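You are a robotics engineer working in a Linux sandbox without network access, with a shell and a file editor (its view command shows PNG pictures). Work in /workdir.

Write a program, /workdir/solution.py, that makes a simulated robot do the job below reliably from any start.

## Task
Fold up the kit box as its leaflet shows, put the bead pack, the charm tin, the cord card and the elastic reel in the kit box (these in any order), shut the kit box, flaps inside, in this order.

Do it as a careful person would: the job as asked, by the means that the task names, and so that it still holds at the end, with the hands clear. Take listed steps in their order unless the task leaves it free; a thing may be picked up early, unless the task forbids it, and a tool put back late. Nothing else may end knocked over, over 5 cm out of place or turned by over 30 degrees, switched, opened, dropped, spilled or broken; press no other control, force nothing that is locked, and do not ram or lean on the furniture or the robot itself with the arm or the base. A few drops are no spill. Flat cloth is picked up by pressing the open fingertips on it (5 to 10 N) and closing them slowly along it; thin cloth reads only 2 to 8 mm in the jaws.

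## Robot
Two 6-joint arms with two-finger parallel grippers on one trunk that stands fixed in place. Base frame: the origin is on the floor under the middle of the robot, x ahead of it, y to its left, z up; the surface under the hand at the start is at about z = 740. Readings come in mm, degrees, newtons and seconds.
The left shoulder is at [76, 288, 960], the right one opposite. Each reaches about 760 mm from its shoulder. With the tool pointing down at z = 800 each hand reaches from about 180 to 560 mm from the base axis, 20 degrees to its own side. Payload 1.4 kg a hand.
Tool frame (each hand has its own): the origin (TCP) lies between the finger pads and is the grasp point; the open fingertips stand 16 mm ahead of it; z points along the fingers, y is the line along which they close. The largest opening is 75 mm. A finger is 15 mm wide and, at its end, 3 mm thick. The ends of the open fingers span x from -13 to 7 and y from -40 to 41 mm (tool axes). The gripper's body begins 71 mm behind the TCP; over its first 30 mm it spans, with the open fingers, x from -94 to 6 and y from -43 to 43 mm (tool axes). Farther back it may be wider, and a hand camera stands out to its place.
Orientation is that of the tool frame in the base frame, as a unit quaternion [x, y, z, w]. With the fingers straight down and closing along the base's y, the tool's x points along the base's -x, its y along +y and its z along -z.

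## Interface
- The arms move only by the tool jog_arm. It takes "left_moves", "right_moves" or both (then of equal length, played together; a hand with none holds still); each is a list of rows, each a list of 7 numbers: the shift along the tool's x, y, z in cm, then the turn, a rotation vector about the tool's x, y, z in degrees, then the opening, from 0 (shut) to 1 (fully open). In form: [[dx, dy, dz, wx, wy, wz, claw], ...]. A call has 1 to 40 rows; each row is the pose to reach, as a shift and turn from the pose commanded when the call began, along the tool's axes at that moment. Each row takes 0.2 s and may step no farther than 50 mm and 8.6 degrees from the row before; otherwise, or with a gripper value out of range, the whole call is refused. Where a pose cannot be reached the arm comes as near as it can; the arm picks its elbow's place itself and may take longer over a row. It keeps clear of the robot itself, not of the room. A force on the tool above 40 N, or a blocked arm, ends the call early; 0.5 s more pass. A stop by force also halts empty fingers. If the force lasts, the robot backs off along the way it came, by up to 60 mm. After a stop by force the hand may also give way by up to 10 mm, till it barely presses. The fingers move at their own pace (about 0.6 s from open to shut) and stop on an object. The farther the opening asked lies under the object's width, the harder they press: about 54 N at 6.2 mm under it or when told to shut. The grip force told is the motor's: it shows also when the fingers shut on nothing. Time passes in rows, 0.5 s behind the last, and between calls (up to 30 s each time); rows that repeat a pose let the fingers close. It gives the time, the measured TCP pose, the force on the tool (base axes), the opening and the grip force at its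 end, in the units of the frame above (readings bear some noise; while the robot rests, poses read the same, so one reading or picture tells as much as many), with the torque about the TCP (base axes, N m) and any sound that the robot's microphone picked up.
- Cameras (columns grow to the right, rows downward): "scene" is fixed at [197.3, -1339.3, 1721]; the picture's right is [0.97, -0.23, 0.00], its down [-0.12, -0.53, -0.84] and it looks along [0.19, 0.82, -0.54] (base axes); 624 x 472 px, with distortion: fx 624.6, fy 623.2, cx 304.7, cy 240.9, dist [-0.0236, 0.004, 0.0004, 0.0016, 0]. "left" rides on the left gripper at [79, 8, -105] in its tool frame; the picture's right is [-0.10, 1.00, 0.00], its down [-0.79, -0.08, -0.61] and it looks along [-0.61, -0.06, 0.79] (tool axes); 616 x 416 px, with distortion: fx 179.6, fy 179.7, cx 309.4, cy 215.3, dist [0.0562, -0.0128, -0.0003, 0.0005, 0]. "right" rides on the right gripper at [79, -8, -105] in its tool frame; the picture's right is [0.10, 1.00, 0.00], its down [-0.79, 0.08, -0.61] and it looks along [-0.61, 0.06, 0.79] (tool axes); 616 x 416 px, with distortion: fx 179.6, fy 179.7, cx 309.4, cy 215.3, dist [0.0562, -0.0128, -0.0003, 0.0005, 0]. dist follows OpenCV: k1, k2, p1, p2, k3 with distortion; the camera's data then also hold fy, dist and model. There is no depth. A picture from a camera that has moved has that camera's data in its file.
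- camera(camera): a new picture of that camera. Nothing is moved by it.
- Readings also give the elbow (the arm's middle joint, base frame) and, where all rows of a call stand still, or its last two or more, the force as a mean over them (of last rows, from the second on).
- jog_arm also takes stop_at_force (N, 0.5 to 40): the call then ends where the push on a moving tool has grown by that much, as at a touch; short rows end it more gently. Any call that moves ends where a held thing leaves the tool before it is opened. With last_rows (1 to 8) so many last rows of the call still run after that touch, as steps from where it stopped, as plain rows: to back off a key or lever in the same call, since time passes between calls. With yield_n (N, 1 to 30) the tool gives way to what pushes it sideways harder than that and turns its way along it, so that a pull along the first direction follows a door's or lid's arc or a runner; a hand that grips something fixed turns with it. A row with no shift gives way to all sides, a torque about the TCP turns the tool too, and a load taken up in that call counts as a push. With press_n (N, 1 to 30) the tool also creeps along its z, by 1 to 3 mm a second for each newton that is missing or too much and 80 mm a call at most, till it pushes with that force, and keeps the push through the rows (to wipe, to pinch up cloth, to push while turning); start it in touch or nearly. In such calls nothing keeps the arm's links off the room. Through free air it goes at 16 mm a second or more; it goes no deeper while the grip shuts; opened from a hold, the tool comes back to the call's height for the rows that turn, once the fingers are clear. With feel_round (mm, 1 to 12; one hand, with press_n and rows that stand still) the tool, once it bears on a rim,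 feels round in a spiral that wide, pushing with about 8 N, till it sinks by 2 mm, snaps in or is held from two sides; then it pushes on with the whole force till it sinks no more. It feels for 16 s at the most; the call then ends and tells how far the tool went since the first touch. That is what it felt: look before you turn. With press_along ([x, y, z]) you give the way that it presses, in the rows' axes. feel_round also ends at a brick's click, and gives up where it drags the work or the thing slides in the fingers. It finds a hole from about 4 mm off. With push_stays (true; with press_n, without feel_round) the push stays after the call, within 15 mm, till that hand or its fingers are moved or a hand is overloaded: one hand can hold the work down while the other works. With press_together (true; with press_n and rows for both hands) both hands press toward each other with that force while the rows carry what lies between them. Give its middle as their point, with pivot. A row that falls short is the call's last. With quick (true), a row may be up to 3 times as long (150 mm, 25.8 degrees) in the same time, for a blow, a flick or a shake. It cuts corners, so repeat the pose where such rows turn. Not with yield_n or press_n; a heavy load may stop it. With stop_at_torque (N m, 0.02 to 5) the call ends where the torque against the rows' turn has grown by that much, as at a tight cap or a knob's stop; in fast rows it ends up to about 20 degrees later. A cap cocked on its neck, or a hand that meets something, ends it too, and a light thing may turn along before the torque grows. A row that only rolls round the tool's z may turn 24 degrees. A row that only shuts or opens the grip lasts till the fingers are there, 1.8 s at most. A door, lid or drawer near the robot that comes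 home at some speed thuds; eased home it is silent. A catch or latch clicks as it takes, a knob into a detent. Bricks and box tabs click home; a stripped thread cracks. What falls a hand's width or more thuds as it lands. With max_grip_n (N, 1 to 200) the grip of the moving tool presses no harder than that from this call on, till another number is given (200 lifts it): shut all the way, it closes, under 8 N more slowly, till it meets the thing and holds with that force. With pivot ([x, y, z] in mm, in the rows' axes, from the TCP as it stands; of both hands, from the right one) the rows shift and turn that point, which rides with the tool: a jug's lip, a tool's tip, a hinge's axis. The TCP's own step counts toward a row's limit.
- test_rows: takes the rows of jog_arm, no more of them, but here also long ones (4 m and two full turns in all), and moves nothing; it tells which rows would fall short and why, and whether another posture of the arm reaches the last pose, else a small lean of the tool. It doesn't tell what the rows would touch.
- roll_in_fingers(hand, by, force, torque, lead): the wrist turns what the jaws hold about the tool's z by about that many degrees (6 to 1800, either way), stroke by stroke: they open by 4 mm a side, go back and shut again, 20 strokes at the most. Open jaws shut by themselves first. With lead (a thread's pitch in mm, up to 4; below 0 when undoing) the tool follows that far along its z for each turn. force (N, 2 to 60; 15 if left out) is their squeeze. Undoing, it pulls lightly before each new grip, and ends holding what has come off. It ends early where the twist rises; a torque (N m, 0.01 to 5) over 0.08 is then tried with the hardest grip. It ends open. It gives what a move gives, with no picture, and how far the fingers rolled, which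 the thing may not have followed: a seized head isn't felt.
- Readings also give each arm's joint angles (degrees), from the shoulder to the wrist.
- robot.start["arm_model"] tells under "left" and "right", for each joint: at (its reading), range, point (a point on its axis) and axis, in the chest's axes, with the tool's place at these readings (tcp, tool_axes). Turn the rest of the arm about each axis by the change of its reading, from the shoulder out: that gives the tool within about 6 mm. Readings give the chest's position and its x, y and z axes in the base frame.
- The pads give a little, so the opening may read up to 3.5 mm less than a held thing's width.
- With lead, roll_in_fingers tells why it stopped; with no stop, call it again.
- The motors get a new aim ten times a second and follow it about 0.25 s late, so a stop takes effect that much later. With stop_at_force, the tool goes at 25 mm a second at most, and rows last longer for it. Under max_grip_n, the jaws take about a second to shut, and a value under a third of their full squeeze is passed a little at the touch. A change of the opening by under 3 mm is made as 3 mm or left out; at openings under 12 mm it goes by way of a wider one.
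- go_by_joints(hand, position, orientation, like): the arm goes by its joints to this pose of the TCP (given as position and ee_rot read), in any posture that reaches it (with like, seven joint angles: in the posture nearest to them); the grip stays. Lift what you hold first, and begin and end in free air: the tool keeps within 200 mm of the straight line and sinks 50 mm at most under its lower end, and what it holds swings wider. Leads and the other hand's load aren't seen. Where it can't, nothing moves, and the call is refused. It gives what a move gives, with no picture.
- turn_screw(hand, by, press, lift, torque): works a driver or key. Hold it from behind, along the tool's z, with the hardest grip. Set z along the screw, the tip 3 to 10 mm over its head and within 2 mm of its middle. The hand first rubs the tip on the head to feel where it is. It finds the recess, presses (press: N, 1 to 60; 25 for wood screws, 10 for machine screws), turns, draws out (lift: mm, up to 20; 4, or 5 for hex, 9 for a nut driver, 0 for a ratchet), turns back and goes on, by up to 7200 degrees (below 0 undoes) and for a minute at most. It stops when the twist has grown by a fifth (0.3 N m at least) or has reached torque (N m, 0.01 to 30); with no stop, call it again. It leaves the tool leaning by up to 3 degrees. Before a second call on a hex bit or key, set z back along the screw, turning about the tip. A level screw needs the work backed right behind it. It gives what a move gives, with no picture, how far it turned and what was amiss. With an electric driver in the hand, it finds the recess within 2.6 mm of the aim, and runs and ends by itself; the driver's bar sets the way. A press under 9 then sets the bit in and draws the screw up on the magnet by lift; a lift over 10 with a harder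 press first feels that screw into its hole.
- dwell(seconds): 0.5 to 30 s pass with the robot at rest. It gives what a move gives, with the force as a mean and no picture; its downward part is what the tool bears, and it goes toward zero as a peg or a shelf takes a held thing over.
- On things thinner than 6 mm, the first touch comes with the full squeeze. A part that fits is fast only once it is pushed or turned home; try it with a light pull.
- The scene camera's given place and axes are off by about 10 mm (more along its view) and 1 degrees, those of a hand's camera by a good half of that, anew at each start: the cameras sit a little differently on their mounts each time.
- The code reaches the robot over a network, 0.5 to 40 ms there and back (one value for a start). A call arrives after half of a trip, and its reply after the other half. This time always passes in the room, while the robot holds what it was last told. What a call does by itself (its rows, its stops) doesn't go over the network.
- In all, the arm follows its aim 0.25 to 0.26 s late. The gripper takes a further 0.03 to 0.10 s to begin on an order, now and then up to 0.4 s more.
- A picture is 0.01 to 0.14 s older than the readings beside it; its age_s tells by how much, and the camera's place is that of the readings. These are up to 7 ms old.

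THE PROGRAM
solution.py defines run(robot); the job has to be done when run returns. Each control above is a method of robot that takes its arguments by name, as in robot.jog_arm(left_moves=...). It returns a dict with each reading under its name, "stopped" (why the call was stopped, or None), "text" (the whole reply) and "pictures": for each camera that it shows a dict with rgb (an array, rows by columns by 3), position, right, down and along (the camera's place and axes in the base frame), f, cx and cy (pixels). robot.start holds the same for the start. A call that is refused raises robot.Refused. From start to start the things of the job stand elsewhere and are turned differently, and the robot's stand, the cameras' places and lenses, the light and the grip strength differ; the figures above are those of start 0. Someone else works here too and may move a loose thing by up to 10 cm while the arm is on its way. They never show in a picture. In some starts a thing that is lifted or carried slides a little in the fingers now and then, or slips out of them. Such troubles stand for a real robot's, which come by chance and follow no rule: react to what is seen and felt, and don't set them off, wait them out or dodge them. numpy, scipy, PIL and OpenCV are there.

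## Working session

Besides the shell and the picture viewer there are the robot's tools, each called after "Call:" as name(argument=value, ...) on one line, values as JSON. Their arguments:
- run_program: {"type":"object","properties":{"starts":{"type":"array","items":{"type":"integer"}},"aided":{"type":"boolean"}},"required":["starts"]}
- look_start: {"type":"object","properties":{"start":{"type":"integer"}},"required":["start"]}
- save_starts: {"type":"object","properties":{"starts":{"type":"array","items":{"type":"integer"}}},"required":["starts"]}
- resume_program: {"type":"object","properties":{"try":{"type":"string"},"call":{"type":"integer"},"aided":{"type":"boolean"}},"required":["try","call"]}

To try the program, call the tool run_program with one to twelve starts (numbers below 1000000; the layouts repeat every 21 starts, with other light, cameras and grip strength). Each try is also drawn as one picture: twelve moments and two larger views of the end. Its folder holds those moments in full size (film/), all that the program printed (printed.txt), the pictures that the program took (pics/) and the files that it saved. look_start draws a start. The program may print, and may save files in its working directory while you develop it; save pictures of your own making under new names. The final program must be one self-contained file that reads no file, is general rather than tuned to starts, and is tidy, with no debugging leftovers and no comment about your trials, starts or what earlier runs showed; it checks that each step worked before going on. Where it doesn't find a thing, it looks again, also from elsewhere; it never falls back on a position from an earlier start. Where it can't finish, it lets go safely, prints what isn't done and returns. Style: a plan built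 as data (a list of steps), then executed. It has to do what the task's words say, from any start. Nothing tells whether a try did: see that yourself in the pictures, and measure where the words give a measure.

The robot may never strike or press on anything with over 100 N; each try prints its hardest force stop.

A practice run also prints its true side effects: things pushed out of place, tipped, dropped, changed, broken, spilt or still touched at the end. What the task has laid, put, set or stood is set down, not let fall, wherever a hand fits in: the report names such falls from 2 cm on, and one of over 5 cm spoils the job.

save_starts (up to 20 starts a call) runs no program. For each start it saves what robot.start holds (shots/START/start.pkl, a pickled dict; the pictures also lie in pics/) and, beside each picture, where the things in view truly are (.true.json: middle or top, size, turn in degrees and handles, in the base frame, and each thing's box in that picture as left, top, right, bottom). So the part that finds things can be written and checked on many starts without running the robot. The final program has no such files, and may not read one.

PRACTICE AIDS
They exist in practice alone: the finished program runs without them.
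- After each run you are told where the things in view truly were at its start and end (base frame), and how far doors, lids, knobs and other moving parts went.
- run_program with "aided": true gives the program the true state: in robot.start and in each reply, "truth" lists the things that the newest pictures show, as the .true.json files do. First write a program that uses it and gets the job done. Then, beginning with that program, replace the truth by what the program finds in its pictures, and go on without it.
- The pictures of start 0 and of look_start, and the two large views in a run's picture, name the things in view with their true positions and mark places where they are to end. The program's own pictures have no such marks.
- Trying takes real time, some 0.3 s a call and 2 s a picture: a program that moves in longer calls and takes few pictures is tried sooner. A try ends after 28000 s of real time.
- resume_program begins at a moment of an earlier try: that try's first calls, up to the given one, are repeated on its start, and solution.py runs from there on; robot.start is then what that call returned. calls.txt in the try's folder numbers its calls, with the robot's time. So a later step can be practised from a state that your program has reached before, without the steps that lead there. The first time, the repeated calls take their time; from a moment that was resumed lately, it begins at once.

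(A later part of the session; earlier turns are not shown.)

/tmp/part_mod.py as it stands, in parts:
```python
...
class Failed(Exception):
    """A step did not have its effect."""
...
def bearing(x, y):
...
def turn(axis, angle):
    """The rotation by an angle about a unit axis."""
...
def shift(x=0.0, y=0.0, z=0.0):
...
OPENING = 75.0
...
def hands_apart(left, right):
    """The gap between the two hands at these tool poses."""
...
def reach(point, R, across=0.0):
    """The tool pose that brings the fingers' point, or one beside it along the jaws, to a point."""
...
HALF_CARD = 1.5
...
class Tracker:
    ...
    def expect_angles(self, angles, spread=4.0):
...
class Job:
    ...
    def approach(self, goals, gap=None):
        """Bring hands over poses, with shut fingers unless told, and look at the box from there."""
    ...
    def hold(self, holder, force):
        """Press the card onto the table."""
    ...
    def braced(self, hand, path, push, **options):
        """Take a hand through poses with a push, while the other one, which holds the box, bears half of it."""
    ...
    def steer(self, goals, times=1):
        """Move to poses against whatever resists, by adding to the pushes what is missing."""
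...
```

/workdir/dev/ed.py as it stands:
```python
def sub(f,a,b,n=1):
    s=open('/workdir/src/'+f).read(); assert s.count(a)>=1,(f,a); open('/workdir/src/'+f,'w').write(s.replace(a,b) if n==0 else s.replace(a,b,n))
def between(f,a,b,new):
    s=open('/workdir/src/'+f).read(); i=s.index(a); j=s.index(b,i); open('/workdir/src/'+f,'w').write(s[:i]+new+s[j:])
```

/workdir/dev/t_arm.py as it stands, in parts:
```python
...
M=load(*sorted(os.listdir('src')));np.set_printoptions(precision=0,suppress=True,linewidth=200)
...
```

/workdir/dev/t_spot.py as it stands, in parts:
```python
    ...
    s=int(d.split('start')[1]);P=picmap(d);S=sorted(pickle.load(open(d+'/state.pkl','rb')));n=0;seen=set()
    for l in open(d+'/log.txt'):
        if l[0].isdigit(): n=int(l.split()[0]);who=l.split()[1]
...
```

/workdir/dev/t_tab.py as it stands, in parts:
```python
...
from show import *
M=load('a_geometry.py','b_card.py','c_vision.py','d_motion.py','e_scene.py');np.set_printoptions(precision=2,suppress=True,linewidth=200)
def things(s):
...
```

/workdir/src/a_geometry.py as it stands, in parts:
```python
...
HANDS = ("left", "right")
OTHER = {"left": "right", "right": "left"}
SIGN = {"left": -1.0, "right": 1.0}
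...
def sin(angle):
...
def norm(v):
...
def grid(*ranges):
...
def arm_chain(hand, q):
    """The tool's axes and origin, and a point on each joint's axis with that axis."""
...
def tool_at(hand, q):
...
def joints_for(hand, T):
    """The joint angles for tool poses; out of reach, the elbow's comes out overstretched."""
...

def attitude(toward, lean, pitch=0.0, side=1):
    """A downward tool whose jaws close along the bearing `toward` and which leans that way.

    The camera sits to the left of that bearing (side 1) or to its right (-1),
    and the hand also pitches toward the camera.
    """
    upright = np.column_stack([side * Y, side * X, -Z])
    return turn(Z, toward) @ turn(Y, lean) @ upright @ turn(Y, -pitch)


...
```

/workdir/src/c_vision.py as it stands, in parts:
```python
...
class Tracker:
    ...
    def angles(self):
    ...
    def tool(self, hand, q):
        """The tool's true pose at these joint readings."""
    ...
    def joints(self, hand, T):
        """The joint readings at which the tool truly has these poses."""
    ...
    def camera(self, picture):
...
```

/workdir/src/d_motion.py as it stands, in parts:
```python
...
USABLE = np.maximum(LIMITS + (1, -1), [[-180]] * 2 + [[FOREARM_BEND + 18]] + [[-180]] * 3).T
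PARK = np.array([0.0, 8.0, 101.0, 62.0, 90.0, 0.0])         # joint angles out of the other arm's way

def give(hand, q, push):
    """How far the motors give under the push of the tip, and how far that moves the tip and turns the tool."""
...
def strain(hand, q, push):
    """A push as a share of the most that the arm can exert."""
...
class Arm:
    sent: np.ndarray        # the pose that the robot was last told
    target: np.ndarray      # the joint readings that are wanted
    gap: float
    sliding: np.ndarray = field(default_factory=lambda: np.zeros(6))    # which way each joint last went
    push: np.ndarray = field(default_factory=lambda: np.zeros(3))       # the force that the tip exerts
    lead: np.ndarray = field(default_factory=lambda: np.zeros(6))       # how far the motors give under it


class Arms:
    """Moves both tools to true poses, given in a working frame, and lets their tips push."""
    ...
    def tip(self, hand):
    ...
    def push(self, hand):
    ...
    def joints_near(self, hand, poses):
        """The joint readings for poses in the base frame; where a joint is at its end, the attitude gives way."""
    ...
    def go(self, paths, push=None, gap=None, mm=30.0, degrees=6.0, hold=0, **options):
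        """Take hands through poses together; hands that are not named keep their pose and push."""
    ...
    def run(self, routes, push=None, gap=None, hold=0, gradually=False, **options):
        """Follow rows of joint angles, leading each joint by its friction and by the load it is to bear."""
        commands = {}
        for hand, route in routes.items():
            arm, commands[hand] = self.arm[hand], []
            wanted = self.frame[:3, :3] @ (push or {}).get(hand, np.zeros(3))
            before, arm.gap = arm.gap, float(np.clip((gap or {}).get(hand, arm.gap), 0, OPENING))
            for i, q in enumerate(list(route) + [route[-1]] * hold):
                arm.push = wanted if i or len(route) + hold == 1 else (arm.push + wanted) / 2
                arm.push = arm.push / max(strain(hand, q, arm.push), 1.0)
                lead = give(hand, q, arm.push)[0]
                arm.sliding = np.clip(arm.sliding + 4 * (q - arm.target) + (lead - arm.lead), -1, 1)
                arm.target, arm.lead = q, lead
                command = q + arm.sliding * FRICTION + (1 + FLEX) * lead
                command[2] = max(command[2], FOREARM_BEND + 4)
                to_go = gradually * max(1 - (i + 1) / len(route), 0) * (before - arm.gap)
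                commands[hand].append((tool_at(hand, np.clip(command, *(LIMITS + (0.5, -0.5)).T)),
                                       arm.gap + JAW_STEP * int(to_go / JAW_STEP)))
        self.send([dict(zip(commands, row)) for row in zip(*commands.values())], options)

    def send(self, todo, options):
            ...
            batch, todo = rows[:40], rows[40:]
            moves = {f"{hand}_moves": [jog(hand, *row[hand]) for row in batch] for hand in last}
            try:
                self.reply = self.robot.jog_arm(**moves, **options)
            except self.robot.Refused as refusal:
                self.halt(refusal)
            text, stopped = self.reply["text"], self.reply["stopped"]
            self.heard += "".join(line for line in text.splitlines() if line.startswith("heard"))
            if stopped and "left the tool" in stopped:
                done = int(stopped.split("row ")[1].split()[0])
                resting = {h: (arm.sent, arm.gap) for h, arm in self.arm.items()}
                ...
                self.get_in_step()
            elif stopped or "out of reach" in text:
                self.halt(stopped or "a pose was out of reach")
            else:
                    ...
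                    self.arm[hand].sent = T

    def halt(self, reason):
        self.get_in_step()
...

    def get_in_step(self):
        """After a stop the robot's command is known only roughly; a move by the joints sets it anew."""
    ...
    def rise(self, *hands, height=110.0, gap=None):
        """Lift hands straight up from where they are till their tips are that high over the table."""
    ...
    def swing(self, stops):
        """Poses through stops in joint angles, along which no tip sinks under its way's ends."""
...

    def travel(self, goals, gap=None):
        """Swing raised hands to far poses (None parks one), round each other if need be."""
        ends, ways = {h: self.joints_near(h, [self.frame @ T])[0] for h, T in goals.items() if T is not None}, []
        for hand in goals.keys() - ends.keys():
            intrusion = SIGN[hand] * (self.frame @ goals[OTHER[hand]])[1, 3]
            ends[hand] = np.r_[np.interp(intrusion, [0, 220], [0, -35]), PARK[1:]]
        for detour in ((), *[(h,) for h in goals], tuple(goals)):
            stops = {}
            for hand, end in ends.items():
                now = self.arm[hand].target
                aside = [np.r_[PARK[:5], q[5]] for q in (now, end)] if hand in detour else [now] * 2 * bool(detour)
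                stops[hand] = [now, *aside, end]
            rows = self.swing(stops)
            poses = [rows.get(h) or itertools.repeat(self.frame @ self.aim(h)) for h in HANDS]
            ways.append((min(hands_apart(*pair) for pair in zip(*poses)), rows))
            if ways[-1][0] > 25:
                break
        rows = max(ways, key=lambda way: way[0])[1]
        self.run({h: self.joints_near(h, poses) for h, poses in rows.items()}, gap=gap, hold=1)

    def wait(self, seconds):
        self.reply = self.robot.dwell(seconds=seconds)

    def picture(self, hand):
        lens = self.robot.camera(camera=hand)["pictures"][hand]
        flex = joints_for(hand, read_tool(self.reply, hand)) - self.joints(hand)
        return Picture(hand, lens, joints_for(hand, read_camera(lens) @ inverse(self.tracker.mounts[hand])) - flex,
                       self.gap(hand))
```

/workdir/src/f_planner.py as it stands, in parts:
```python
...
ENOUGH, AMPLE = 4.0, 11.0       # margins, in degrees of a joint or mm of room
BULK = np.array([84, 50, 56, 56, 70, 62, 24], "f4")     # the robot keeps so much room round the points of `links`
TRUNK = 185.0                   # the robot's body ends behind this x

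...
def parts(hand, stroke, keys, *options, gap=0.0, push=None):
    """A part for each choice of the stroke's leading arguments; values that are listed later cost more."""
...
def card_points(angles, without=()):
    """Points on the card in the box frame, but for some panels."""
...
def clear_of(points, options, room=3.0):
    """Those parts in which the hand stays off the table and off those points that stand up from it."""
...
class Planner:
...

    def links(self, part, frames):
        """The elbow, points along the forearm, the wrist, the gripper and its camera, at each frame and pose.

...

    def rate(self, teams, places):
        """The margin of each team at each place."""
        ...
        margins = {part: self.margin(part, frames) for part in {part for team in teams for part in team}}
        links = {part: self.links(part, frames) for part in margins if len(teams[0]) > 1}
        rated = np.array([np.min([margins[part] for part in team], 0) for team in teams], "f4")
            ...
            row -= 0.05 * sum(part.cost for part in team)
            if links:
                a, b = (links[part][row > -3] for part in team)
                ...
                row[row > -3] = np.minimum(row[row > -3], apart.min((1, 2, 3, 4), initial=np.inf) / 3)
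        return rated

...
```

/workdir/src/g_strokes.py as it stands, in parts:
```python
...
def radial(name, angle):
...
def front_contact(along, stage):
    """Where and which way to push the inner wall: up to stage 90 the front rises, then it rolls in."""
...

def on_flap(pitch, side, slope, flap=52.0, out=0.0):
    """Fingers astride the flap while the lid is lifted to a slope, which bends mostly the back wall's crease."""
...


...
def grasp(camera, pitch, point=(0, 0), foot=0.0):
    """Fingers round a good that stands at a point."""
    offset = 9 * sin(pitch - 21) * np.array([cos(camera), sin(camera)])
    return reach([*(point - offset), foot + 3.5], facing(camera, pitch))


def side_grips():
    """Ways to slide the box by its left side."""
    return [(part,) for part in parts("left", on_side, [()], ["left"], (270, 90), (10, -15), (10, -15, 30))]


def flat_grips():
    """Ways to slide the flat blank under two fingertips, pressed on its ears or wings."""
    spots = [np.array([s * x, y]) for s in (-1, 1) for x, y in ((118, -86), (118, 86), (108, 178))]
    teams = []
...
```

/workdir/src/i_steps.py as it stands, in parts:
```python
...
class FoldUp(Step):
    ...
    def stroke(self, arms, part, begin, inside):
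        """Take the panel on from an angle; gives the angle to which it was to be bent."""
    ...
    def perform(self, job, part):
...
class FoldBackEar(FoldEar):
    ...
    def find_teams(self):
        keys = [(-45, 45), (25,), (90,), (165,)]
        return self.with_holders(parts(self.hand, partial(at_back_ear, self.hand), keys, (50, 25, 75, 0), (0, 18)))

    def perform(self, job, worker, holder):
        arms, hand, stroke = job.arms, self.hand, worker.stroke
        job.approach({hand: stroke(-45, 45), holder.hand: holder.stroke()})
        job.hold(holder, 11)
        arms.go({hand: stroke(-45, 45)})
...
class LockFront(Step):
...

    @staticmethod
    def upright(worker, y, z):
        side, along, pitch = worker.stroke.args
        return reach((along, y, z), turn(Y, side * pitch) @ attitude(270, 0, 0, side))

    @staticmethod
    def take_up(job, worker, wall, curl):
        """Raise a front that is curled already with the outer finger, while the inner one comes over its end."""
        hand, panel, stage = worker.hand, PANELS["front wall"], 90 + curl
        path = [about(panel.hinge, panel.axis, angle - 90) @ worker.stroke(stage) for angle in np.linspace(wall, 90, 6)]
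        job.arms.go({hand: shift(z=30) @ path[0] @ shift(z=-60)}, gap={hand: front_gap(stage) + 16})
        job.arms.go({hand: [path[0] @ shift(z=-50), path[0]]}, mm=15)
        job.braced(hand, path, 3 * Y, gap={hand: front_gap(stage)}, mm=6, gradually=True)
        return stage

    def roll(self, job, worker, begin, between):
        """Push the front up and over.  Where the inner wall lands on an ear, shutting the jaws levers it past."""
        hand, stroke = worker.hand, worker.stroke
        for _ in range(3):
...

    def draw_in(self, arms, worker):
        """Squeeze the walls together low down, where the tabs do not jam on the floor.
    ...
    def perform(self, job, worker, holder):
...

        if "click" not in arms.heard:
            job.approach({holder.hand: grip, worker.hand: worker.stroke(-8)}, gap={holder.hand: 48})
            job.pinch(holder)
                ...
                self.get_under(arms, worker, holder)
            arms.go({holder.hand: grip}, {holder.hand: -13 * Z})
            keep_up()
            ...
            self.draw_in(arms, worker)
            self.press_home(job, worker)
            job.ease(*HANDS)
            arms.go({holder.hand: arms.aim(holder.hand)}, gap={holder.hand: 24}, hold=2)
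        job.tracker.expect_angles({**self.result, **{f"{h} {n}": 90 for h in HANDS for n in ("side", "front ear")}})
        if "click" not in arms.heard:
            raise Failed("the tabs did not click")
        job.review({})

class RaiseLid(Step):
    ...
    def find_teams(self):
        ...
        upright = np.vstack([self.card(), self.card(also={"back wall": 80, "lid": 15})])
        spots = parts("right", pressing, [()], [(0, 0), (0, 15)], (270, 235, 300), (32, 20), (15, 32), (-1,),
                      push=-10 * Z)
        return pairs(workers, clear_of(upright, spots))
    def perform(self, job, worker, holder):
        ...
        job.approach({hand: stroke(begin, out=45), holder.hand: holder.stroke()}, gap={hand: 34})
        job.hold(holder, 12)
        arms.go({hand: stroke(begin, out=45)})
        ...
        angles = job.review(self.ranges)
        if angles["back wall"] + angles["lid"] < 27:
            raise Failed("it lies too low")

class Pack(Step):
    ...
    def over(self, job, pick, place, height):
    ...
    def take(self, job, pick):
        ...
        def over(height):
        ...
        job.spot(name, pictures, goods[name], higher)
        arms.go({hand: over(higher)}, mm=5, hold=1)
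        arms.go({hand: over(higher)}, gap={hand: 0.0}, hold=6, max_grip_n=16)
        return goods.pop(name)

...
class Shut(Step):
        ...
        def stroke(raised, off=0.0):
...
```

```bash
cd /workdir && for d in runs/07[1-3]_start* runs/069_start*; do grep -H -E "^[0-9]+ .*(force on the tool|was blocked)" $d/log.txt | sed -e 's/runs\///; s/\/log.txt//; s/the commanded pose is now.*//; s/(the readings are.*//; s/the force on the tool passed its limit at//; s/stopped in //' | cut -c1-230; done
```

```text
072_start10:283 p1813/draw_in L(-37,-53,8)e(-2,8,4)F(0,0,-21)g11G7 R(97,28,20)e(2,0,1)F(0,3,-13)g2G57 iw=107 !! row 6 (left hand):  40 N 
072_start14:510 p2010/steer L(3,9,60)e(3,5,3)F(0,-2,-6) R(-4,-62,46)e(-4,-11,-5)F(-2,4,3) bw=86 lid=87 flap=90 !! row 2 (right hand): the arm was blocked (hand on something outside); 
072_start3:134 p1675/hold R(28,-1,17)e(-7,-1,15)F(0,0,-11) box(-4,0,0;-0;t0) !! row 3 (right hand): the arm was blocked (hand on something outside); 
072_start3:149 p1675/hold R(28,-1,14)e(-7,-1,13)F(0,0,-11) box(-3,1,-1;-0;t0) !! row 3 (right hand): the arm was blocked (hand on something outside); 
072_start3:165 p1675/hold R(28,-1,15)e(-7,-1,13)F(0,0,-10) box(-5,0,0;-0;t0) !! row 3 (right hand): the arm was blocked (hand on something outside); 
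072_start3:475 p1844/hold R(6,3,13)e(6,3,11)F(0,0,-10) box(3,1,-1;0;t0) !! row 3 (right hand): the arm was blocked (hand on something outside); 
072_start3:491 p1844/hold R(7,3,13)e(7,3,12)F(0,0,-10) box(4,3,-1;0;t0) !! row 3 (right hand): the arm was blocked (hand on something outside); 
072_start3:516 p1844/hold R(4,20,13)e(4,5,11)F(0,0,-11) !! row 3 (right hand): the arm was blocked (hand on something outside); 
072_start3:532 p1844/hold R(5,18,13)e(5,3,12)F(0,0,-11) !! row 3 (right hand): the arm was blocked (hand on something outside); 
072_start7:169 p1696/hold R(31,3,14)e(-4,3,12)F(0,0,-10) !! row 3 (right hand): the arm was blocked (hand on something outside); 
073_start108:413 p1903 L(2,183,125)e(2,3,1)g2G54 R(6,23,13)e(6,8,12)F(0,0,-10) bw=32 lid=16 flap=54 box(4,7,0;-0;t0) !! row 8 (right hand): the arm was blocked; 
073_start108:441 p1903 L(1,182,125)e(1,2,0)g2G53 R(5,22,13)e(5,7,11)F(0,0,-10) bw=34 lid=15 flap=52 box(4,5,1;-0;t0) !! row 8 (right hand): the arm was blocked; 
073_start109:239 roll/follow L(-96,24,20)e(-1,-2,1)F(0,3,-13)g2G53 R(32,-56,22)e(0,-1,8)F(0,-6,-3)g23G4 box(-3,-5,0;-1;t0) !! row 3 (left hand):  40 N 
073_start109:368 press_hom/steer L(99,13,20)e(2,1,1)F(0,2,-13)g2G54 R(-16,-98,56)e(-1,-41,5)F(0,7,-0)g2G54 fw=36 iw=27 !! row 2 (right hand): the arm was blocked; 
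073_start109:404 p1866/draw_in L(99,26,21)e(5,1,2)F(0,2,-13)g2G54 R(8,-86,13)e(-2,-25,7)g31G3 fw=34 wt=42 iw=24 rfe=86 !! row 2 (right hand):  40 N 
073_start111:442 p1903 L(-1,180,124)e(-1,-1,-1)g2G58 R(2,11,14)e(2,11,13)F(0,0,-10) bw=9 lid=43 flap=47 box(0,7,1;-0;t1) !! row 8 (right hand): the arm was blocked; 
073_start111:540 p2026/travel L(7,104,200)e(-1,5,0)g75 R(-28,-46,61)e(14,-21,-4)g58G16 !! row 22 (left hand): the arm was blocked (arm near the other arm); 
073_start111:599 p2026/travel L(6,105,200)e(-1,6,1)g75 R(-28,-47,61)e(14,-22,-4)g57G15 !! row 22 (left hand): the arm was blocked (arm near the other arm); 
073_start118:145 p1749 L(-80,-33,26)e(13,-7,-1)g7 R(30,-1,10)e(-5,-1,9)F(0,0,-11) LS=80 lfe=146 box(-3,-2,0;1;t0) !! row 26 (right hand):  40 N 
073_start122:139 p1724/hold R(27,0,14)e(-8,0,13)F(0,0,-9) !! row 2 (right hand): the arm was blocked (hand on something outside); 
073_start124:553 p2080/steer L(2,8,59)e(2,4,2)F(0,-2,-7) R(-2,-59,46)e(-2,-8,-5)F(0,4,4) bw=86 lid=84 flap=91 !! row 2 (right hand): the arm was blocked (hand on something outside); 
069_start14:15 approach/travel L(107,177,90)e(-1,-1,-0) R(92,-95,59)e(-26,-9,-31) !! row 20 (right hand):  40 N 
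069_start14:16 halt/get_in_st !! stopped (right hand):  40 N 
069_start14:19 let_go/rise L(105,176,91)e(-1,0,-9) R(51,-109,29)e(-15,-5,-71) !! row 3 (right hand):  40 N 
069_start14:23 let_go/rise L(104,176,94)e(-2,-1,-6) R(47,-108,32)e(-7,-2,-68) !! row 3 (right hand):  40 N 
069_start14:27 let_go/rise L(104,178,97)e(-1,1,-3) R(64,-103,57)e(1,-1,-43) !! row 2 (right hand):  40 N 
069_start14:31 let_go/rise L(102,178,97)e(-2,0,-3) R(53,-106,57)e(-9,-3,-43) !! row 2 (right hand):  40 N 
069_start5:111 p1656/hold R(29,-1,15)e(-6,-1,14)F(0,0,-10) !! row 3 (right hand): the arm was blocked (hand on something outside); 
069_start5:127 p1656/hold R(29,1,15)e(-6,1,14)F(0,0,-10) !! row 3 (right hand): the arm was blocked (hand on something outside); 
069_start5:143 p1656/hold R(31,2,15)e(-4,2,14)F(0,0,-10) !! row 3 (right hand): the arm was blocked (hand on something outside); 
069_start5:159 p1656/hold R(31,2,15)e(-4,2,13)F(0,0,-10) !! row 3 (right hand): the arm was blocked (hand on something outside); 
069_start7:113 p1656/hold R(25,-1,17)e(-10,-1,15)F(0,0,-10) !! row 3 (right hand): the arm was blocked (hand on something outside); 
069_start7:141 p1656/hold R(31,6,15)e(-4,6,14)F(0,0,-10) !! row 3 (right hand): the arm was blocked (hand on something outside); 
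069_start7:157 p1656/hold R(34,6,15)e(-1,6,14)F(0,0,-10) !! row 3 (right hand): the arm was blocked (hand on something outside); 
069_start7:173 p1656/hold R(32,5,15)e(-3,5,13)F(0,0,-10) !! row 3 (right hand): the arm was blocked (hand on something outside); 
```

```bash
cd /workdir && sed -n 236,243p runs/073_start109/calls.txt | cut -c1-600; ls runs/073_start109 | head; cat dev/w.sh; cat dev/t_arm.py
```

```text
236 372.8 s jog_arm
237 373.7 s jog_arm
238 374.9 s jog_arm
239 375.9 s jog_arm
240 376.6 s go_by_joints
241 377.3 s go_by_joints
242 378.7 s jog_arm
243 379.8 s jog_arm
calls.txt
film
film.png
log.txt
pics
printed.txt
solution.py
state.pkl
#!/bin/bash
# w.sh RUN START FROM TO [width]: log between two calls, holder left out
awk -v a=$3 -v b=$4 '/^[0-9]/{n=$1+0} n>b{exit} n>=a&&!/get_in_st/' $(printf "/workdir/runs/%03d_start%s/log.txt" $1 $2) | sed -E 's/ [LR]\([^)]*\)e\([^)]*\)F\([^)]*\)g2G[456].//; s/-0([,)])/0\1/g; s/ p[0-9]+\// /; s/ roll\/follow/ f/' | cut -c1-${5:-140} | head -70
import sys;sys.path.insert(0,'dev')
from show import *
import os,pickle
M=load(*sorted(os.listdir('src')));np.set_printoptions(precision=0,suppress=True,linewidth=200)
def state(r,s,c):
    S=pickle.loads(pickle.load(open(f'runs/{r:03d}_start{s}/state.pkl','rb'))[c])
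    j=M.Job.__new__(M.Job);j.tracker=M.Tracker.__new__(M.Tracker);j.tracker.__dict__=S['tracker'];j.table=M.Table.__new__(M.Table);j.table.__dict__=S['table'];j.planner=M.Planner(j.tracker,j.table);return j
if __name__=='__main__':
    j=state(69,3,207);F=M.on_table(j.tracker.place)
    L=F@M.pressing((-35,0),180,32,10,1,45);R=F@M.shift(z=78)@M.on_front_ear('right',10,10,-5)
    for h,T in (('left',L),('right',R)):
        q=j.tracker.joints(h,T);c=M.arm_chain(h,q)[2];print(h,q,c[1:5],M.apply(T,M.BALLS[h][9,:3]))
    print(M.hands_apart(L,R))
    for s,c,a in ((5,104,(0,32,32,-1)),(7,106,(0,32,32,-1))):
        j=state(69,s,c);F=M.on_table(j.tracker.place);T=F@M.pressing((35,0),*a);q=j.tracker.joints('right',T);print(q,M.give('right',q,-10*M.Z),M.strain('right',q,-12*M.Z))
```

```bash
cd /workdir && bash dev/w.sh 73 121 286 345 150 | cut -c1-130; echo; bash dev/w.sh 73 121 345 378 150 | grep -v -E "look@|view" | tail -16
```

```text
286 f R(-31,-51,59)e(-1,5,1)F(0,3,-4)g50 wt=45 lfe=95 box(0,2,-1;-1;t0)
287 f R(-33,-47,52)e(-2,3,0)F(0,2,-5)g46 wt=62 lfe=97 box(0,2,-1;-1;t0)
288 f R(-35,-46,42)e(-2,1,-2)F(0,0,-5)g44 wt=82 LS=88
289 f R(-35,-48,34)e(-1,-2,-1)F(0,-1,-5)g41 rfe=90 wt=97 lfe=94 LS=91
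290 f R(-37,-55,25)e(-1,-8,-3)F(0,-3,-7)g41G2 iw=38
291 f R(-39,-59,16)e(-2,-8,-2)F(0,-5,-5)g28G2 iw=57 lfe=92 box(-1,-3,-1;0;t0)
292 draw_in R(-39,-52,5)e(-4,1,0)F(0,0,-4)g32 fw=88 wt=91 iw=61 lfe=89
293 draw_in R(-36,-60,5)e(-1,1,-1)g8G56 fw=90 wt=69 iw=111 LS=88
294 draw_in R(-35,-57,6)e(0,4,0)g16G2 wt=73 iw=99
295 draw_in R(-35,-57,11)e(0,4,-8)g15G2 RS=92 box(-1,2,3;-0;t2)
296 draw_in R(-36,-59,12)e(-1,2,-7)g9G34 wt=71 iw=109 box(-1,2,3;-0;t2)
297 draw_in R(-37,-57,10)e(-2,4,6)F(0,0,-11)g9G33 RS=90
298 draw_in R(-37,-57,10)e(-2,4,6)F(0,0,-11)g9G34
299 draw_in R(-33,-58,10)e(2,3,4)g30 fw=88 wt=70 iw=93
300 draw_in R(-35,-62,59)e(0,-1,-3)g30 rfe=87 fw=52 wt=53 iw=62 lfe=85 LS=85
301 press_hom R(-35,-62,61)e(0,-1,-1)g30
302 press_hom R(-32,-59,63)e(3,1,5)
303 press_hom/steer R(-36,-63,50)e(-1,-3,-1)F(0,0,-1)
304 press_hom/steer R(-36,-62,50)e(-1,-2,-1)F(0,0,-1)
305 press_hom R(-36,-61,48)e(-1,-1,2)F(0,0,-2) wt=56 iw=66 LS=89
306 press_hom R(-36,-59,48)e(-1,1,2)F(0,0,-6)
307 press_hom R(-36,-58,49)e(-1,2,3)F(0,0,-11) lfe=87
308 press_hom R(-36,-58,49)e(-1,2,3)F(0,0,-11)
309 press_hom R(-35,-59,62)e(1,-1,0) wt=53 iw=62 LS=84
310 press_hom R(-36,-59,60)e(-1,-2,2)
311 press_hom/steer R(-35,-58,51)e(0,-1,0)F(0,0,0)
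312 press_hom/steer R(-35,-58,51)e(0,-1,0)F(0,0,0)
313 press_hom R(-35,-57,49)e(0,0,3)F(0,0,-2) wt=56 iw=66 LS=89
314 press_hom R(-36,-55,49)e(-1,2,3)F(0,0,-6)
315 press_hom R(-36,-54,50)e(-1,3,4)F(0,0,-11) lfe=89
316 press_hom R(-36,-55,49)e(-1,2,3)F(0,0,-11)
317 press_hom R(-36,-59,50)e(-1,-4,-12) iw=64 LS=87
318 press_hom R(-33,-63,58)e(2,0,0) wt=53 iw=62 lfe=86 LS=84
319 press_hom/steer R(-35,-66,49)e(0,-3,-2)
320 press_hom/steer R(-36,-65,50)e(-1,-2,-1)F(0,0,0)
321 press_hom R(-35,-65,48)e(0,-2,2)F(0,0,-2) wt=56 iw=64 LS=87
322 press_hom R(-36,-63,48)e(-1,0,2)F(0,0,-6) fw=50 LS=90
323 press_hom R(-35,-63,49)e(0,0,3)F(0,0,-11) wt=57
324 press_hom R(-36,-63,48)e(-1,0,2)F(0,0,-11)
325 ease L(96,17,18)e(0,-2,3)g2G56 R(-31,-63,54)e(5,0,6) wt=54 LS=85
326 p1869 L(97,17,19)e(0,-3,3)g24 iw=62 RS=84
   FAILED the tabs did not click
327 let_go L(97,16,19)e(0,-1,0)g64 R(-26,-59,65)e(4,3,9)
328 let_go/rise L(95,16,102)e(-2,0,-1)g64 R(-26,-60,99)e(0,-2,-4)
331 review/rise R(-27,-62,102)e(-1,-2,0)
   look@333 ok n2 fit94,150 place(374,274,17) off(0,1,0;0.2)
334 view/rise R(-26,-62,104)e(1,1,3)
335 view/travel L(-8,-43,160)e(0,1,0)g75 R(-145,-420,159)e(-2,0,-1)g75
   look@337 ok n2 fit85,96 place(373,274,17) off(2,-1,0;0.1)
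338 view/travel L(68,-108,108)e(-1,1,-2)g75 R(-27,-321,120)e(-1,-2,0)g75
   look@340 ok n2 fit26,30 place(373,274,18) off(0,0,0;-0.9)
341 view/travel L(3,-78,120)e(0,1,0)g75 R(-66,-394,110)e(-1,-1,0)g75
   look@343 ok n2 fit6,7 place(373,277,17) off(-1,-3,0;0.4)
344 look/travel L(96,12,106)e(-1,0,-2)g64 R(-26,-65,108)e(-1,-1,0)
   scanned fw=54(50) wt=28(54) iw=84(62)
   team@344 [('r', [-1, -35, 38]), ('l', ['right', 90, 15, 30])] margin 6
345 approach/rise L(97,12,108)e(0,0,0)g64

363 roll R(-30,-55,38)e(4,-9,-2)g43 fw=73 iw=69 box(-3,0,-1;-2;t0)
364 f R(-32,-54,38)e(3,-8,5)F(0,-1,-6)g40 fw=76 wt=52 iw=74 box(-3,0,-1;-2;t0)
365 f R(-32,-52,37)e(3,-5,7)F(0,-2,-7)g40 wt=46 iw=82 box(-2,1,-1;-2;t0)
366 f R(-31,-53,36)e(5,-5,7)F(0,-2,-8)g40G1 fw=78 wt=43 iw=86 box(-2,0,-1;-2;t0)
367 f R(-32,-52,34)e(4,-4,7)F(0,-2,-8)g40 wt=42 iw=89 box(-2,-1,-1;-2;t0)
368 f R(-41,-63,5)e(-4,-15,-21)F(0,-2,-8)g37 fw=88 wt=71 iw=94 box(-2,-1,-1;-2;t0)
369 f R(-41,-65,6)e(-4,-9,-8)F(0,-5,-4)g23G2 wt=73 iw=98 box(-2,-2,-1;-1;t0)
370 draw_in R(-39,-57,6)e(-4,-4,1)F(0,0,-4)g32 iw=90 box(-2,-1,-1;-2;t0)
371 draw_in R(-35,-60,6)e(0,1,0)g8G56 fw=90 wt=68 iw=112 LS=88 box(-2,1,-1;-2;t0)
372 draw_in R(-35,-57,6)e(0,4,0)g18G1 wt=72 iw=99 box(-2,1,0;-2;t0)
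373 draw_in R(-35,-58,14)e(0,3,-5)g15G2 box(-1,2,2;-2;t1)
374 draw_in R(-35,-60,14)e(0,1,-5)g9G10 iw=110 box(-1,2,2;-2;t1)
375 draw_in R(-36,-57,8)e(-1,4,4)F(0,0,-11)g9G11 wt=80 iw=100 box(-2,2,-1;-2;t0) !! heard: click, click
376 draw_in R(-36,-57,7)e(-1,4,3)F(0,0,-11)g8G56 box(-2,2,-1;-2;t0)
377 draw_in R(-33,-67,9)e(2,-6,3)g29 box(-2,2,0;-2;t0)
378 draw_in R(-32,-66,60)e(3,-5,-2)g29 box(-2,2,0;-2;t0)
```

```bash
cd /workdir && grep -h -o "heard:.*" runs/0[67]*/log.txt | sort | uniq -c; bash dev/w.sh 73 111 490 542 170 | grep -v "look@" | cut -c1-200 | head -42; bash dev/w.sh 73 122 476 490 170
```

```text
     20 heard: click, click
490 follow R(-6,-2,6)e(-6,-2,5)F(0,1,-10) bw=15 lid=50 flap=45
491 follow R(-5,-2,6)e(-5,-2,5)F(0,0,-10) bw=24 lid=58 flap=40
492 follow R(-5,-2,6)e(-5,-2,5)F(0,0,-10) bw=36 lbe=83 flap=36
493 wait R(-5,-2,6)e(-5,-2,5)F(0,0,-10)
494 p1903 L(0,181,125)e(0,0,0)g2G58 R(-5,-2,6)e(-5,-2,5)F(0,0,-10) bw=11 lid=36 flap=54
495 p1904 L(0,180,123)e(0,0,-2)g40 R(-5,-2,6)e(-5,-2,5)F(0,0,-10)
496 p1905 L(-1,170,174)e(-1,-1,0)g40 R(-5,-2,6)e(-5,-2,5)F(0,0,-10)
497 review/rise L(-2,169,194)e(-1,-1,1)g40 R(-3,-3,185)e(1,-1,-8) box(-1,-4,0;-1;t0)
   scanned bw=16(11) lid=32(36)
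== 11 put the bead pack in the box @499 785s real 2807s
   team@499 [('r', [270, 21])] margin 10
500 take/travel L(6,119,199)e(0,-1,0)g40 R(113,-229,104)e(0,-3,0)g74
501 take R(114,-227,96)e(1,-1,1)g74
   spot bead pack 447,-30,58 true 449,-29,-121
503 take/go_down R(109,-229,51)e(-1,-1,-1)g74
   spot bead pack 445,-28,58 true 449,-29,-121
505 take/go_down R(107,-227,29)e(-1,-1,-1)g74
506 take R(103,-229,5)e(-5,-3,4)F(0,0,-2)g74
   spot bead pack 447,-30,58 true 449,-29,-121
507 take R(105,-232,5)e(-5,-4,-2)g74
508 take R(108,-230,7)e(-3,-2,1)g58G16
509 p2024 R(109,-230,63)e(-1,-2,-3)g58G16
510 travel L(8,93,199)e(-1,-2,0)g40 R(-43,-27,64)e(-1,-2,-2)g58G17
512 view/rise R(-45,-32,57)e(-2,-6,-133)g58G16 !! right hand OOR: row 1 (row 1: the arm would meet the other arm; short by 26.0 mm and 0.0 degrees)
   FAILED a pose was out of reach
515 rise R(-40,-28,186)e(0,-4,-4)g58G17
516 travel R(110,-229,71)e(-1,-1,-3)g58G16
517 set_down R(109,-230,12)e(-1,-2,-3)g58G16
518 set_down R(107,-231,6)e(-3,-3,-2)F(0,0,-2)g58G16
519 set_down R(107,-232,4)e(0,0,-2)g67 MOVED  pack(-2,-6)
520 set_down/rise R(107,-233,99)e(0,-2,-1)g67
521 let_go L(8,94,199)e(0,0,0)g75 R(108,-233,101)e(0,0,1)g74
522 let_go/rise R(108,-237,190)e(0,-4,0)g74
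527 view/travel L(24,30,236)e(-2,0,-2)g75 R(32,-370,238)e(1,1,1)g74
   spot bead pack 445,-38,60 true 448,-38,-121
   team@529 [('r', [270, 21])] margin 10
530 take/travel L(4,132,200)e(0,0,1)g75 R(106,-233,106)e(-2,0,1)g74
531 take R(107,-233,96)e(-1,1,1)g74
   spot bead pack 445,-35,60 true 448,-38,-121
533 take/go_down R(108,-231,51)e(0,-1,0)g74
   spot bead pack 444,-34,60 true 448,-38,-121
535 take/go_down R(107,-231,29)e(0,-2,0)g74
476 take/travel L(-29,224,205)e(1,-2,7)g40 R(191,-253,104)e(3,-1,-1)g75
477 take R(189,-253,92)e(1,-1,-3)g75
   spot charm tin 530,-112,0 true 532,-113,81
479 take/go_down R(187,-254,51)e(1,-2,-1)g75
   spot charm tin 530,-111,0 true 532,-113,81
481 take/go_down R(187,-254,29)e(1,-3,-1)g67
482 take R(184,-256,3)e(-2,-4,2)F(0,0,-2)g67
   spot charm tin 529,-105,0 true 532,-113,81
483 take R(186,-243,10)e(1,3,5)g67
484 take R(188,-241,11)e(3,5,6)g39G10
485 p2024 R(181,-245,38)e(-3,0,-27)g18 !! stopped in row 3 (right hand): the held thing left the tool; the commanded pose is now the measured one
488 p2024 L(-29,225,206)e(1,-1,7)g40 R(182,-245,60)e(-3,1,-5)
   FAILED it is not between the fingers
489 let_go L(-31,224,206)e(-1,-1,0)g75 R(181,-243,61)e(0,1,1)
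490 let_go/rise R(178,-243,160)e(-4,0,-7)
```

```bash
cd /workdir && cat > /tmp/e1.py <<'EOF'
import sys; sys.path.insert(0,'dev')
from ed import *
# --- links in geometry
sub('a_geometry.py','''def attitude(toward,''','''BULK = np.array([84, 50, 56, 56, 70, 30, 62, 24], "f4")     # the room that is kept round the points of `links`


def links(hand, q):
    """The elbow, points along the forearm, the wrist and its motor, the gripper and its camera."""
    R, origin, centres, axes = arm_chain(hand, q)
    forearm = np.linspace((1, 0), (0, 1), 4) @ centres[..., 2:4, :]
    wrist = centres[..., 4:5, :] - [[0], [70 * SIGN[hand]]] * axes[..., 4:5, :]
    gripper = origin[..., None, :] + np.array([(-44, 0, -100), (80, 0, -116)]) @ R.swapaxes(-1, -2)
    return np.concatenate([forearm, wrist, gripper], -2).astype("f4")


def arms_apart(one, other):
    """The gap between two arms' links, but for that between their hands."""
    apart = norm(one[..., None, :] - other[..., None, :, :]) - BULK[:, None] - BULK
    apart[..., -2:, -2:] = np.inf
    return apart.min((-1, -2))


def attitude(toward,''')
sub('f_planner.py','''BULK = np.array([84, 50, 56, 56, 70, 62, 24], "f4")     # the robot keeps so much room round the points of `links`
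''','')
between('f_planner.py','    def links(self, part','    def rate(','''    def sweep(self, part, frames):
        """The arm's links at each frame and pose, both where they are and where they are told to be in order to push."""
        q = self.tracker.joints(part.hand, frames[:, None] @ part.poses)
        lead = 0 if part.push is None else give(part.hand, q, (frames[:, :3, :3] @ part.push)[:, None])[0]
        return links(part.hand, np.stack([q, q + lead], 1))

''')
sub('f_planner.py','links = {part: self.links(part, frames)','sweeps = {part: self.sweep(part, frames)')
between('f_planner.py','            if links:','        return rated','''            if sweeps:
                apart = arms_apart(*(sweeps[part][row > -3] for part in team))
                row[row > -3] = np.minimum(row[row > -3], apart.min((1, 2), initial=np.inf) / 3)
''')
# --- travel
between('d_motion.py','    def travel(self','    def wait(','''    def travel(self, goals, gap=None):
        """Swing raised hands to far poses (None parks one), round each other if need be."""
        ends = {h: self.joints_near(h, [self.frame @ T])[0] for h, T in goals.items() if T is not None}
        aside, ways = dict.fromkeys(HANDS, PARKS[0]), []
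        for hand in goals.keys() - ends.keys():
            room = arms_apart(links(hand, PARKS), links(OTHER[hand], ends[OTHER[hand]]))
            ends[hand] = aside[hand] = PARKS[np.minimum(room, 90).argmax()]
        for detour in ((), *[(h,) for h in goals], tuple(goals)):
            stops = {}
            for hand, end in ends.items():
                now = self.arm[hand].target
                via = [np.r_[aside[hand][:5], q[5]] for q in (now, end)] if hand in detour else [now, now]
                stops[hand] = [now, *via[:2 * bool(detour)], end]
            poses = self.swing(stops)
            routes = {hand: self.joints_near(hand, poses[hand]) for hand in poses}
            ways.append((self.clearance(routes), routes))
            if ways[-1][0] > 25:
                break
        self.run(max(ways, key=lambda way: way[0])[1], gap=gap, hold=1)

    def clearance(self, routes):
        """How near the arms come to each other along routes of joint angles."""
        both = dict(zip(HANDS, np.broadcast_arrays(*(routes.get(hand, self.arm[hand].target) for hand in HANDS))))
        hands = min(map(hands_apart, *(self.tracker.tool(hand, q) for hand, q in both.items())))
        return min(hands, 10 + arms_apart(*map(links, HANDS, both.values())).min())

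''')
sub('d_motion.py','PARK = np.array([0.0, 8.0, 101.0, 62.0, 90.0, 0.0])         # joint angles out of the other arm\'s way',
 'PARKS = grid((0, -20, -40, -60), [8], [101], [62], [90], [0])   # joint angles ever farther out of the other arm\'s way')
# --- carry on after an overload
sub('d_motion.py','''# how far the motors give under it
''','''# how far the motors give under it
    most: float = np.inf    # the push that has proved bearable in this posture
    overloads: int = 0
''')
sub('d_motion.py','arm.push / max(strain(hand, q, arm.push), 1.0)','arm.push / max(strain(hand, q, arm.push), norm(arm.push) / arm.most, 1.0)')
between('d_motion.py','            if stopped and "left the tool"','            elif stopped or','''            if stopped and "row" in stopped and ("left the tool" in stopped or self.overloaded(stopped)):
                done = int(stopped.split("row ")[1].split()[0])
                resting = {h: (arm.sent, arm.gap) for h, arm in self.arm.items()}
                todo = [{**resting, **row} for row in batch[min(done, len(batch) - 1):] + todo]
                if hand := self.overloaded(stopped):
                    todo = self.push_less(hand, todo)
                self.get_in_step()
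''')
sub('d_motion.py','''    def halt(self, reason):''','''    def overloaded(self, stopped):
        """The hand, if any, that was stopped by its own push on the card and may go on more gently."""
        return next((hand for hand, arm in self.arm.items() if f"({hand} hand)" in stopped and norm(arm.push) > 4
                     and arm.overloads < 2 and "left the tool" not in stopped and "other arm" not in stopped), None)

    def push_less(self, hand, rows):
        """Commanded rows with a fifth less of a hand's push."""
        arm = self.arm[hand]
        rows = [{**row, hand: (tool_at(hand, joints_for(hand, row[hand][0]) - 0.2 * arm.lead), row[hand][1])}
                for row in rows]
        arm.push, arm.lead, arm.most, arm.overloads = 0.8 * arm.push, 0.8 * arm.lead, 0.8 * norm(arm.push), arm.overloads + 1
        return rows

    def halt(self, reason):''')
sub('d_motion.py','''        self.run(max(ways, key=lambda way: way[0])[1], gap=gap, hold=1)''','''        for hand in goals:
            self.arm[hand].most, self.arm[hand].overloads = np.inf, 0
        self.run(max(ways, key=lambda way: way[0])[1], gap=gap, hold=1)''')
# --- strokes
sub('g_strokes.py','offset = 9 * sin(pitch - 21) * np.array','offset = (9 * sin(pitch - 21) - 5) * np.array')
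between('g_strokes.py','def side_grips','def flat_grips','''def side_grips():
    """Ways to slide the box by its left side without touching the ears."""
    ears = card_points({"left side": 90, "left front ear": 90, "left back ear": 90}, ["left side"])
    grips = parts("left", on_side, [()], ["left"], (270, 90), (10, -15), (10, -15, 30), gap=48)
    return [(part,) for part in clear_of(ears, grips, ROOM)]


''')
sub('i_steps.py','keys, (50, 25, 75, 0), (0, 18))','keys, (50, 25, 75), (0, 18))')
EOF
python3 /tmp/e1.py; grep -n "def tool\|def joints" -A8 src/c_vision.py | head -40
cat > /tmp/t.py <<'EOF'
import sys;sys.path.insert(0,'dev')
from t_arm import *
ears = M.card_points({"left side": 90, "left front ear": 90, "left back ear": 90}, ["left side"])
for g in M.parts("left", M.on_side, [()], ["left"], (270, 90), (10, -15,25,-28), (10, -15, 30), gap=48):
    print(g.stroke.args, max([r for r in range(-10,40) if M.clear_of(ears,[g],r)] or [-99]))
EOF
python3 /tmp/t.py
```

```text
170:    def tool(self, hand, q):
171-        """The tool's true pose at these joint readings."""
172-        x = self.x
173-        return shift(*x[self.BASE[hand]]) @ tool_at(hand, q + x[self.OFFSET[hand]] + x[self.DRIFT[hand]])
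174-
175:    def joints(self, hand, T):
176-        """The joint readings at which the tool truly has these poses."""
177-        x = self.x
178-        return joints_for(hand, shift(*-x[self.BASE[hand]]) @ T) - x[self.OFFSET[hand]] - x[self.DRIFT[hand]]
179-
180-    def mount(self, hand):
181-        offset, angles = np.split(self.x[self.MOUNT[hand]], 2)
182-        return self.mounts[hand] @ pose(turn(unit(angles), norm(angles)), offset)
183-
('left', 270, 10, 10) 25
('left', 270, 10, -15) 2
('left', 270, 10, 30) 39
('left', 270, -15, 10) 39
('left', 270, -15, -15) 15
('left', 270, -15, 30) 27
('left', 270, 25, 10) 12
('left', 270, 25, -15) -6
('left', 270, 25, 30) 25
('left', 270, -28, 10) 27
('left', 270, -28, -15) 22
('left', 270, -28, 30) 16
('left', 90, 10, 10) 39
('left', 90, 10, -15) 12
('left', 90, 10, 30) 31
('left', 90, -15, 10) 20
('left', 90, -15, -15) -1
('left', 90, -15, 30) 34
('left', 90, 25, 10) 30
('left', 90, 25, -15) 20
('left', 90, 25, 30) 18
('left', 90, -28, 10) 9
('left', 90, -28, -15) -8
('left', 90, -28, 30) 22
```

```bash
cd /workdir && cat > /tmp/e2.py <<'EOF'
import sys; sys.path.insert(0,'dev')
from ed import *
sub('g_strokes.py','grips, ROOM)','grips, 11)')
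between('d_motion.py','        both = dict(zip(HANDS, np.broadcast','    def wait(','''        left, right = np.broadcast_arrays(*(routes.get(hand, self.arm[hand].target) for hand in HANDS))
        hands = [hands_apart(self.tracker.tool("left", a), self.tracker.tool("right", b)) for a, b in zip(left, right)]
        return min(*hands, 10 + arms_apart(links("left", left), links("right", right)).min())

''')
# --- the front
sub('g_strokes.py','def on_flap(','''def round_front(side, along, pitch, stage, wall=90.0, spare=0.0):
    """Jaws round a curled front, and their opening: one fingertip is behind the wall, one on the inner wall."""
    def outer(angle):
        return (along, -64, HALF_CARD) + 28 * radial("front wall", angle) - 2 * radial("front wall", angle + 90)

    span = front_contact(along, stage)[0] - outer(90)
    gap = min(norm(span) + spare, OPENING)
    R = turn(Y, side * pitch) @ attitude(270, np.clip(bearing(*span[1:]), 0, 48), 0, side)
    return reach(outer(wall), R, side * gap / 2), gap


def on_flap(''')
between('i_steps.py','    @staticmethod\n    def take_up(','    def roll(','''    @staticmethod
    def take_up(job, worker, wall, curl):
        """Raise a front that is curled already with the outer finger, and bring the inner one down on it."""
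        arms, hand, at = job.arms, worker.hand, partial(round_front, *worker.stroke.args)
        stages = np.linspace(min(90 + curl, 200), 220, 6)
        path = [at(stages[0], angle, OPENING)[0] for angle in np.linspace(wall, 90, 5)]
        first = shift(y=-10, z=-2) @ path[0]
        arms.go({hand: shift(z=30) @ first @ shift(z=-60)}, gap={hand: OPENING})
        arms.go({hand: [first @ shift(z=-60), first]}, mm=15)
        job.braced(hand, path, 3 * Y, mm=6)
        job.steer({hand: path[-1]}, 2)
        for stage in stages:
            T, gap = at(stage)
            push = np.array([0, np.interp(stage, [170, 220], [4, 0]), -np.interp(stage, stages[[0, 2]], [0, 6])])
            job.braced(hand, T, push, gap={hand: gap}, mm=4, hold=1, gradually=True)
        return stages[-1]

''')
between('i_steps.py','    def draw_in(','    def perform(self, job, worker, holder):\n        arms, angles, grip','''    def squeeze(self, arms, worker):
        """Shut the jaws on the walls low down, where the tabs do not jam on the floor."""
        hand, at = worker.hand, partial(self.upright, worker)
        for force in (4, 8, 12):
            arms.go({hand: at(-53, 5)}, {hand: -force * Z}, {hand: 32}, mm=4, hold=2, max_grip_n=200)
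            arms.go({hand: at(-61, 6)}, gap={hand: 0}, mm=2.5, hold=3, gradually=True)
            if arms.gap(hand) < 12:
                return
        raise Failed("the inner wall jams on the floor")

    def draw_in(self, arms, worker):
        """Slide down the squeezed walls with a light grip, which draws the tabs into their slots."""
        hand, at = worker.hand, partial(self.upright, worker)
        for opening in (17, 19, 17):
            self.squeeze(arms, worker)
            arms.go({hand: at(-61, 6)}, gap={hand: opening}, hold=1)
            arms.go({hand: at(-61, 19)}, mm=6)
            arms.go({hand: at(-61, 19)}, gap={hand: 0}, hold=5, max_grip_n=11)
            arms.go({hand: at(-61, 4)}, {hand: -17 * Z}, mm=3, hold=3)
            arms.go({hand: at(-61, 4)}, {hand: -12 * Z}, hold=2, max_grip_n=200)
            if self.locked(arms):
                break
        arms.go({hand: at(-61, 6)}, gap={hand: 30}, hold=3)
        arms.go({hand: at(-61, 85)})

    def press_home(self, job, worker):
        """Press on the wall's top till the tabs click."""
        arms, hand, at = job.arms, worker.hand, partial(self.upright, worker)
        arms.go({hand: at(-61, 85)}, gap={hand: 0}, hold=3)
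        for y in (-60, -57, -63):
            arms.go({hand: at(y, 58)})
            job.steer({hand: at(y, 51)}, 2)
            level = arms.push(hand) * (1, 1, 0)
            for force in (2, 6, 12, 17):
                arms.go({hand: at(y, 46)}, {hand: level - force * Z}, hold=2)
                if self.locked(arms):
                    return
                if arms.tip(hand)[2] < 35:
                    break
            arms.rise(hand, height=62)

    @staticmethod
    def locked(arms):
        return arms.heard.count("click") > 1

''')
sub('i_steps.py','''        if "click" not in arms.heard:
            job.approach(''','''        if not self.locked(arms):
            job.approach(''')
sub('i_steps.py','{holder.hand: -13 * Z}','{holder.hand: -12 * Z}')
sub('i_steps.py','''            self.press_home(job, worker)
            job.ease''','''            if not self.locked(arms):
                self.press_home(job, worker)
            job.ease''')
sub('i_steps.py','''        job.tracker.expect_angles({**self.result, **{f"{h} {n}": 90 for h in HANDS for n in ("side", "front ear")}})
        if "click" not in arms.heard:
            raise Failed("the tabs did not click")
''','''        if not self.locked(arms):
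            raise Failed("the tabs did not click")
        job.tracker.expect_angles({**self.result, **{f"{h} {n}": 90 for h in HANDS for n in ("side", "front ear")}})
''')
# --- lid
sub('i_steps.py','[(0, 0), (0, 15)], (270, 235, 300), (32, 20), (15, 32), (-1,),\n                      push=-10 * Z)','[(0, 0), (0, 18)], (270, 235, 300), (32, 44, 20), (15, 32), (-1,),\n                      push=-9 * Z)')
sub('i_steps.py','job.hold(holder, 12)','job.hold(holder, 10)')
sub('i_steps.py','job.hold(holder, 11)','job.hold(holder, 10)',0)
sub('i_steps.py','''        if angles["back wall"] + angles["lid"] < 27:
            raise Failed("it lies too low")''','''        if angles["back wall"] < 22:
            raise Failed("the back wall does not stay up")''')
sub('i_steps.py','''        arms.go({hand: over(higher)}, mm=5, hold=1)
        arms.go({hand: over(higher)}, gap={hand: 0.0}, hold=6, max_grip_n=16)''','''        arms.go({hand: over(higher)}, mm=5, hold=1)
        job.steer({hand: over(higher)})
        arms.go({hand: over(higher)}, {hand: arms.push(hand)}, {hand: 0.0}, hold=6, max_grip_n=16)''')
EOF
python3 /tmp/e2.py; cat dev/t_plan.py; for s in 106 108 118 121 124 110 111 122; do grep -A40 "^== 10" runs/073_start$s/log.txt | grep scanned | head -2; done
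```

```text
import sys,pickle,time,glob,os;sys.path.insert(0,'dev')
from show import *
M=load(*sorted(os.listdir('src')));np.set_printoptions(precision=0,suppress=True,linewidth=200)
D=pickle.load(open('dev/tabs.pkl','rb'))
def mkjob(s):
    j=M.Job.__new__(M.Job);j.tracker=M.Tracker.__new__(M.Tracker);j.tracker.__dict__=pickle.loads(pickle.dumps(D[s][0]));j.table=M.Table.__new__(M.Table);j.table.__dict__=pickle.loads(pickle.dumps(D[s][1]));j.planner=M.Planner(j.tracker,j.table);return j
short=lambda st:''.join(w[0] for w in st.title.split()[1:] if w not in('the','up','in','box','and')) or 'shut'
def sim(s,verbose=False):
    j=mkjob(s);t0=time.time();out=[]
    for i,st in enumerate(M.PLAN):
        for _ in range(6):
            team,m=j.planner.choose(st.teams(j))
            if m>=M.ENOUGH: break
            grips=M.side_grips() if j.tracker.angles['left side']>55 else M.flat_grips()
            path=j.planner.route(grips,(k.teams(j) for k in M.PLAN[i:]))
            if len(path)<2: break
            g,path=j.planner.leg(grips,path);j.tracker.expect_place(path[-1]);out.append('>%d,%d,%d'%tuple(path[-1]))
        out.append(f'{short(st)}{m:.0f}' if m>=M.ENOUGH else f'**{short(st)}{m:.0f}**')
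        if verbose: print(st.title,[(p.hand[0],p.stroke.args) for p in team])
        j.tracker.expect_angles(st.result)
        if isinstance(st,M.Pack): del j.table.goods[st.name]
    print(s,' '.join(out),'%.0fs'%(time.time()-t0),flush=True)
if __name__=='__main__':
    if len(sys.argv)<2:
        j=mkjob(19)
        for st in M.PLAN: t0=time.time();T=st.teams(j);print(st.title,len(T),[len({t[k] for t in T}) for k in range(len(T[0]))] if T else '','%.1f'%(time.time()-t0))
        print(len(M.flat_grips()),[M.tip_of(M.tool_at(h,M.PARK)) for h in M.HANDS])
    for s in sys.argv[1:]: sim(int(s.rstrip('v')),'v' in s)
   scanned bw=32(38) lid=8(0)
   scanned bw=40(32) lid=4(16)
   scanned bw=36(38) lid=4(0)
   scanned bw=36(39) lid=4(0)
   scanned bw=36(35) lid=8(9)
   scanned bw=4(-0) lid=32(38)
   scanned bw=16(8) lid=32(40)
   scanned bw=4(0) lid=32(41)
```

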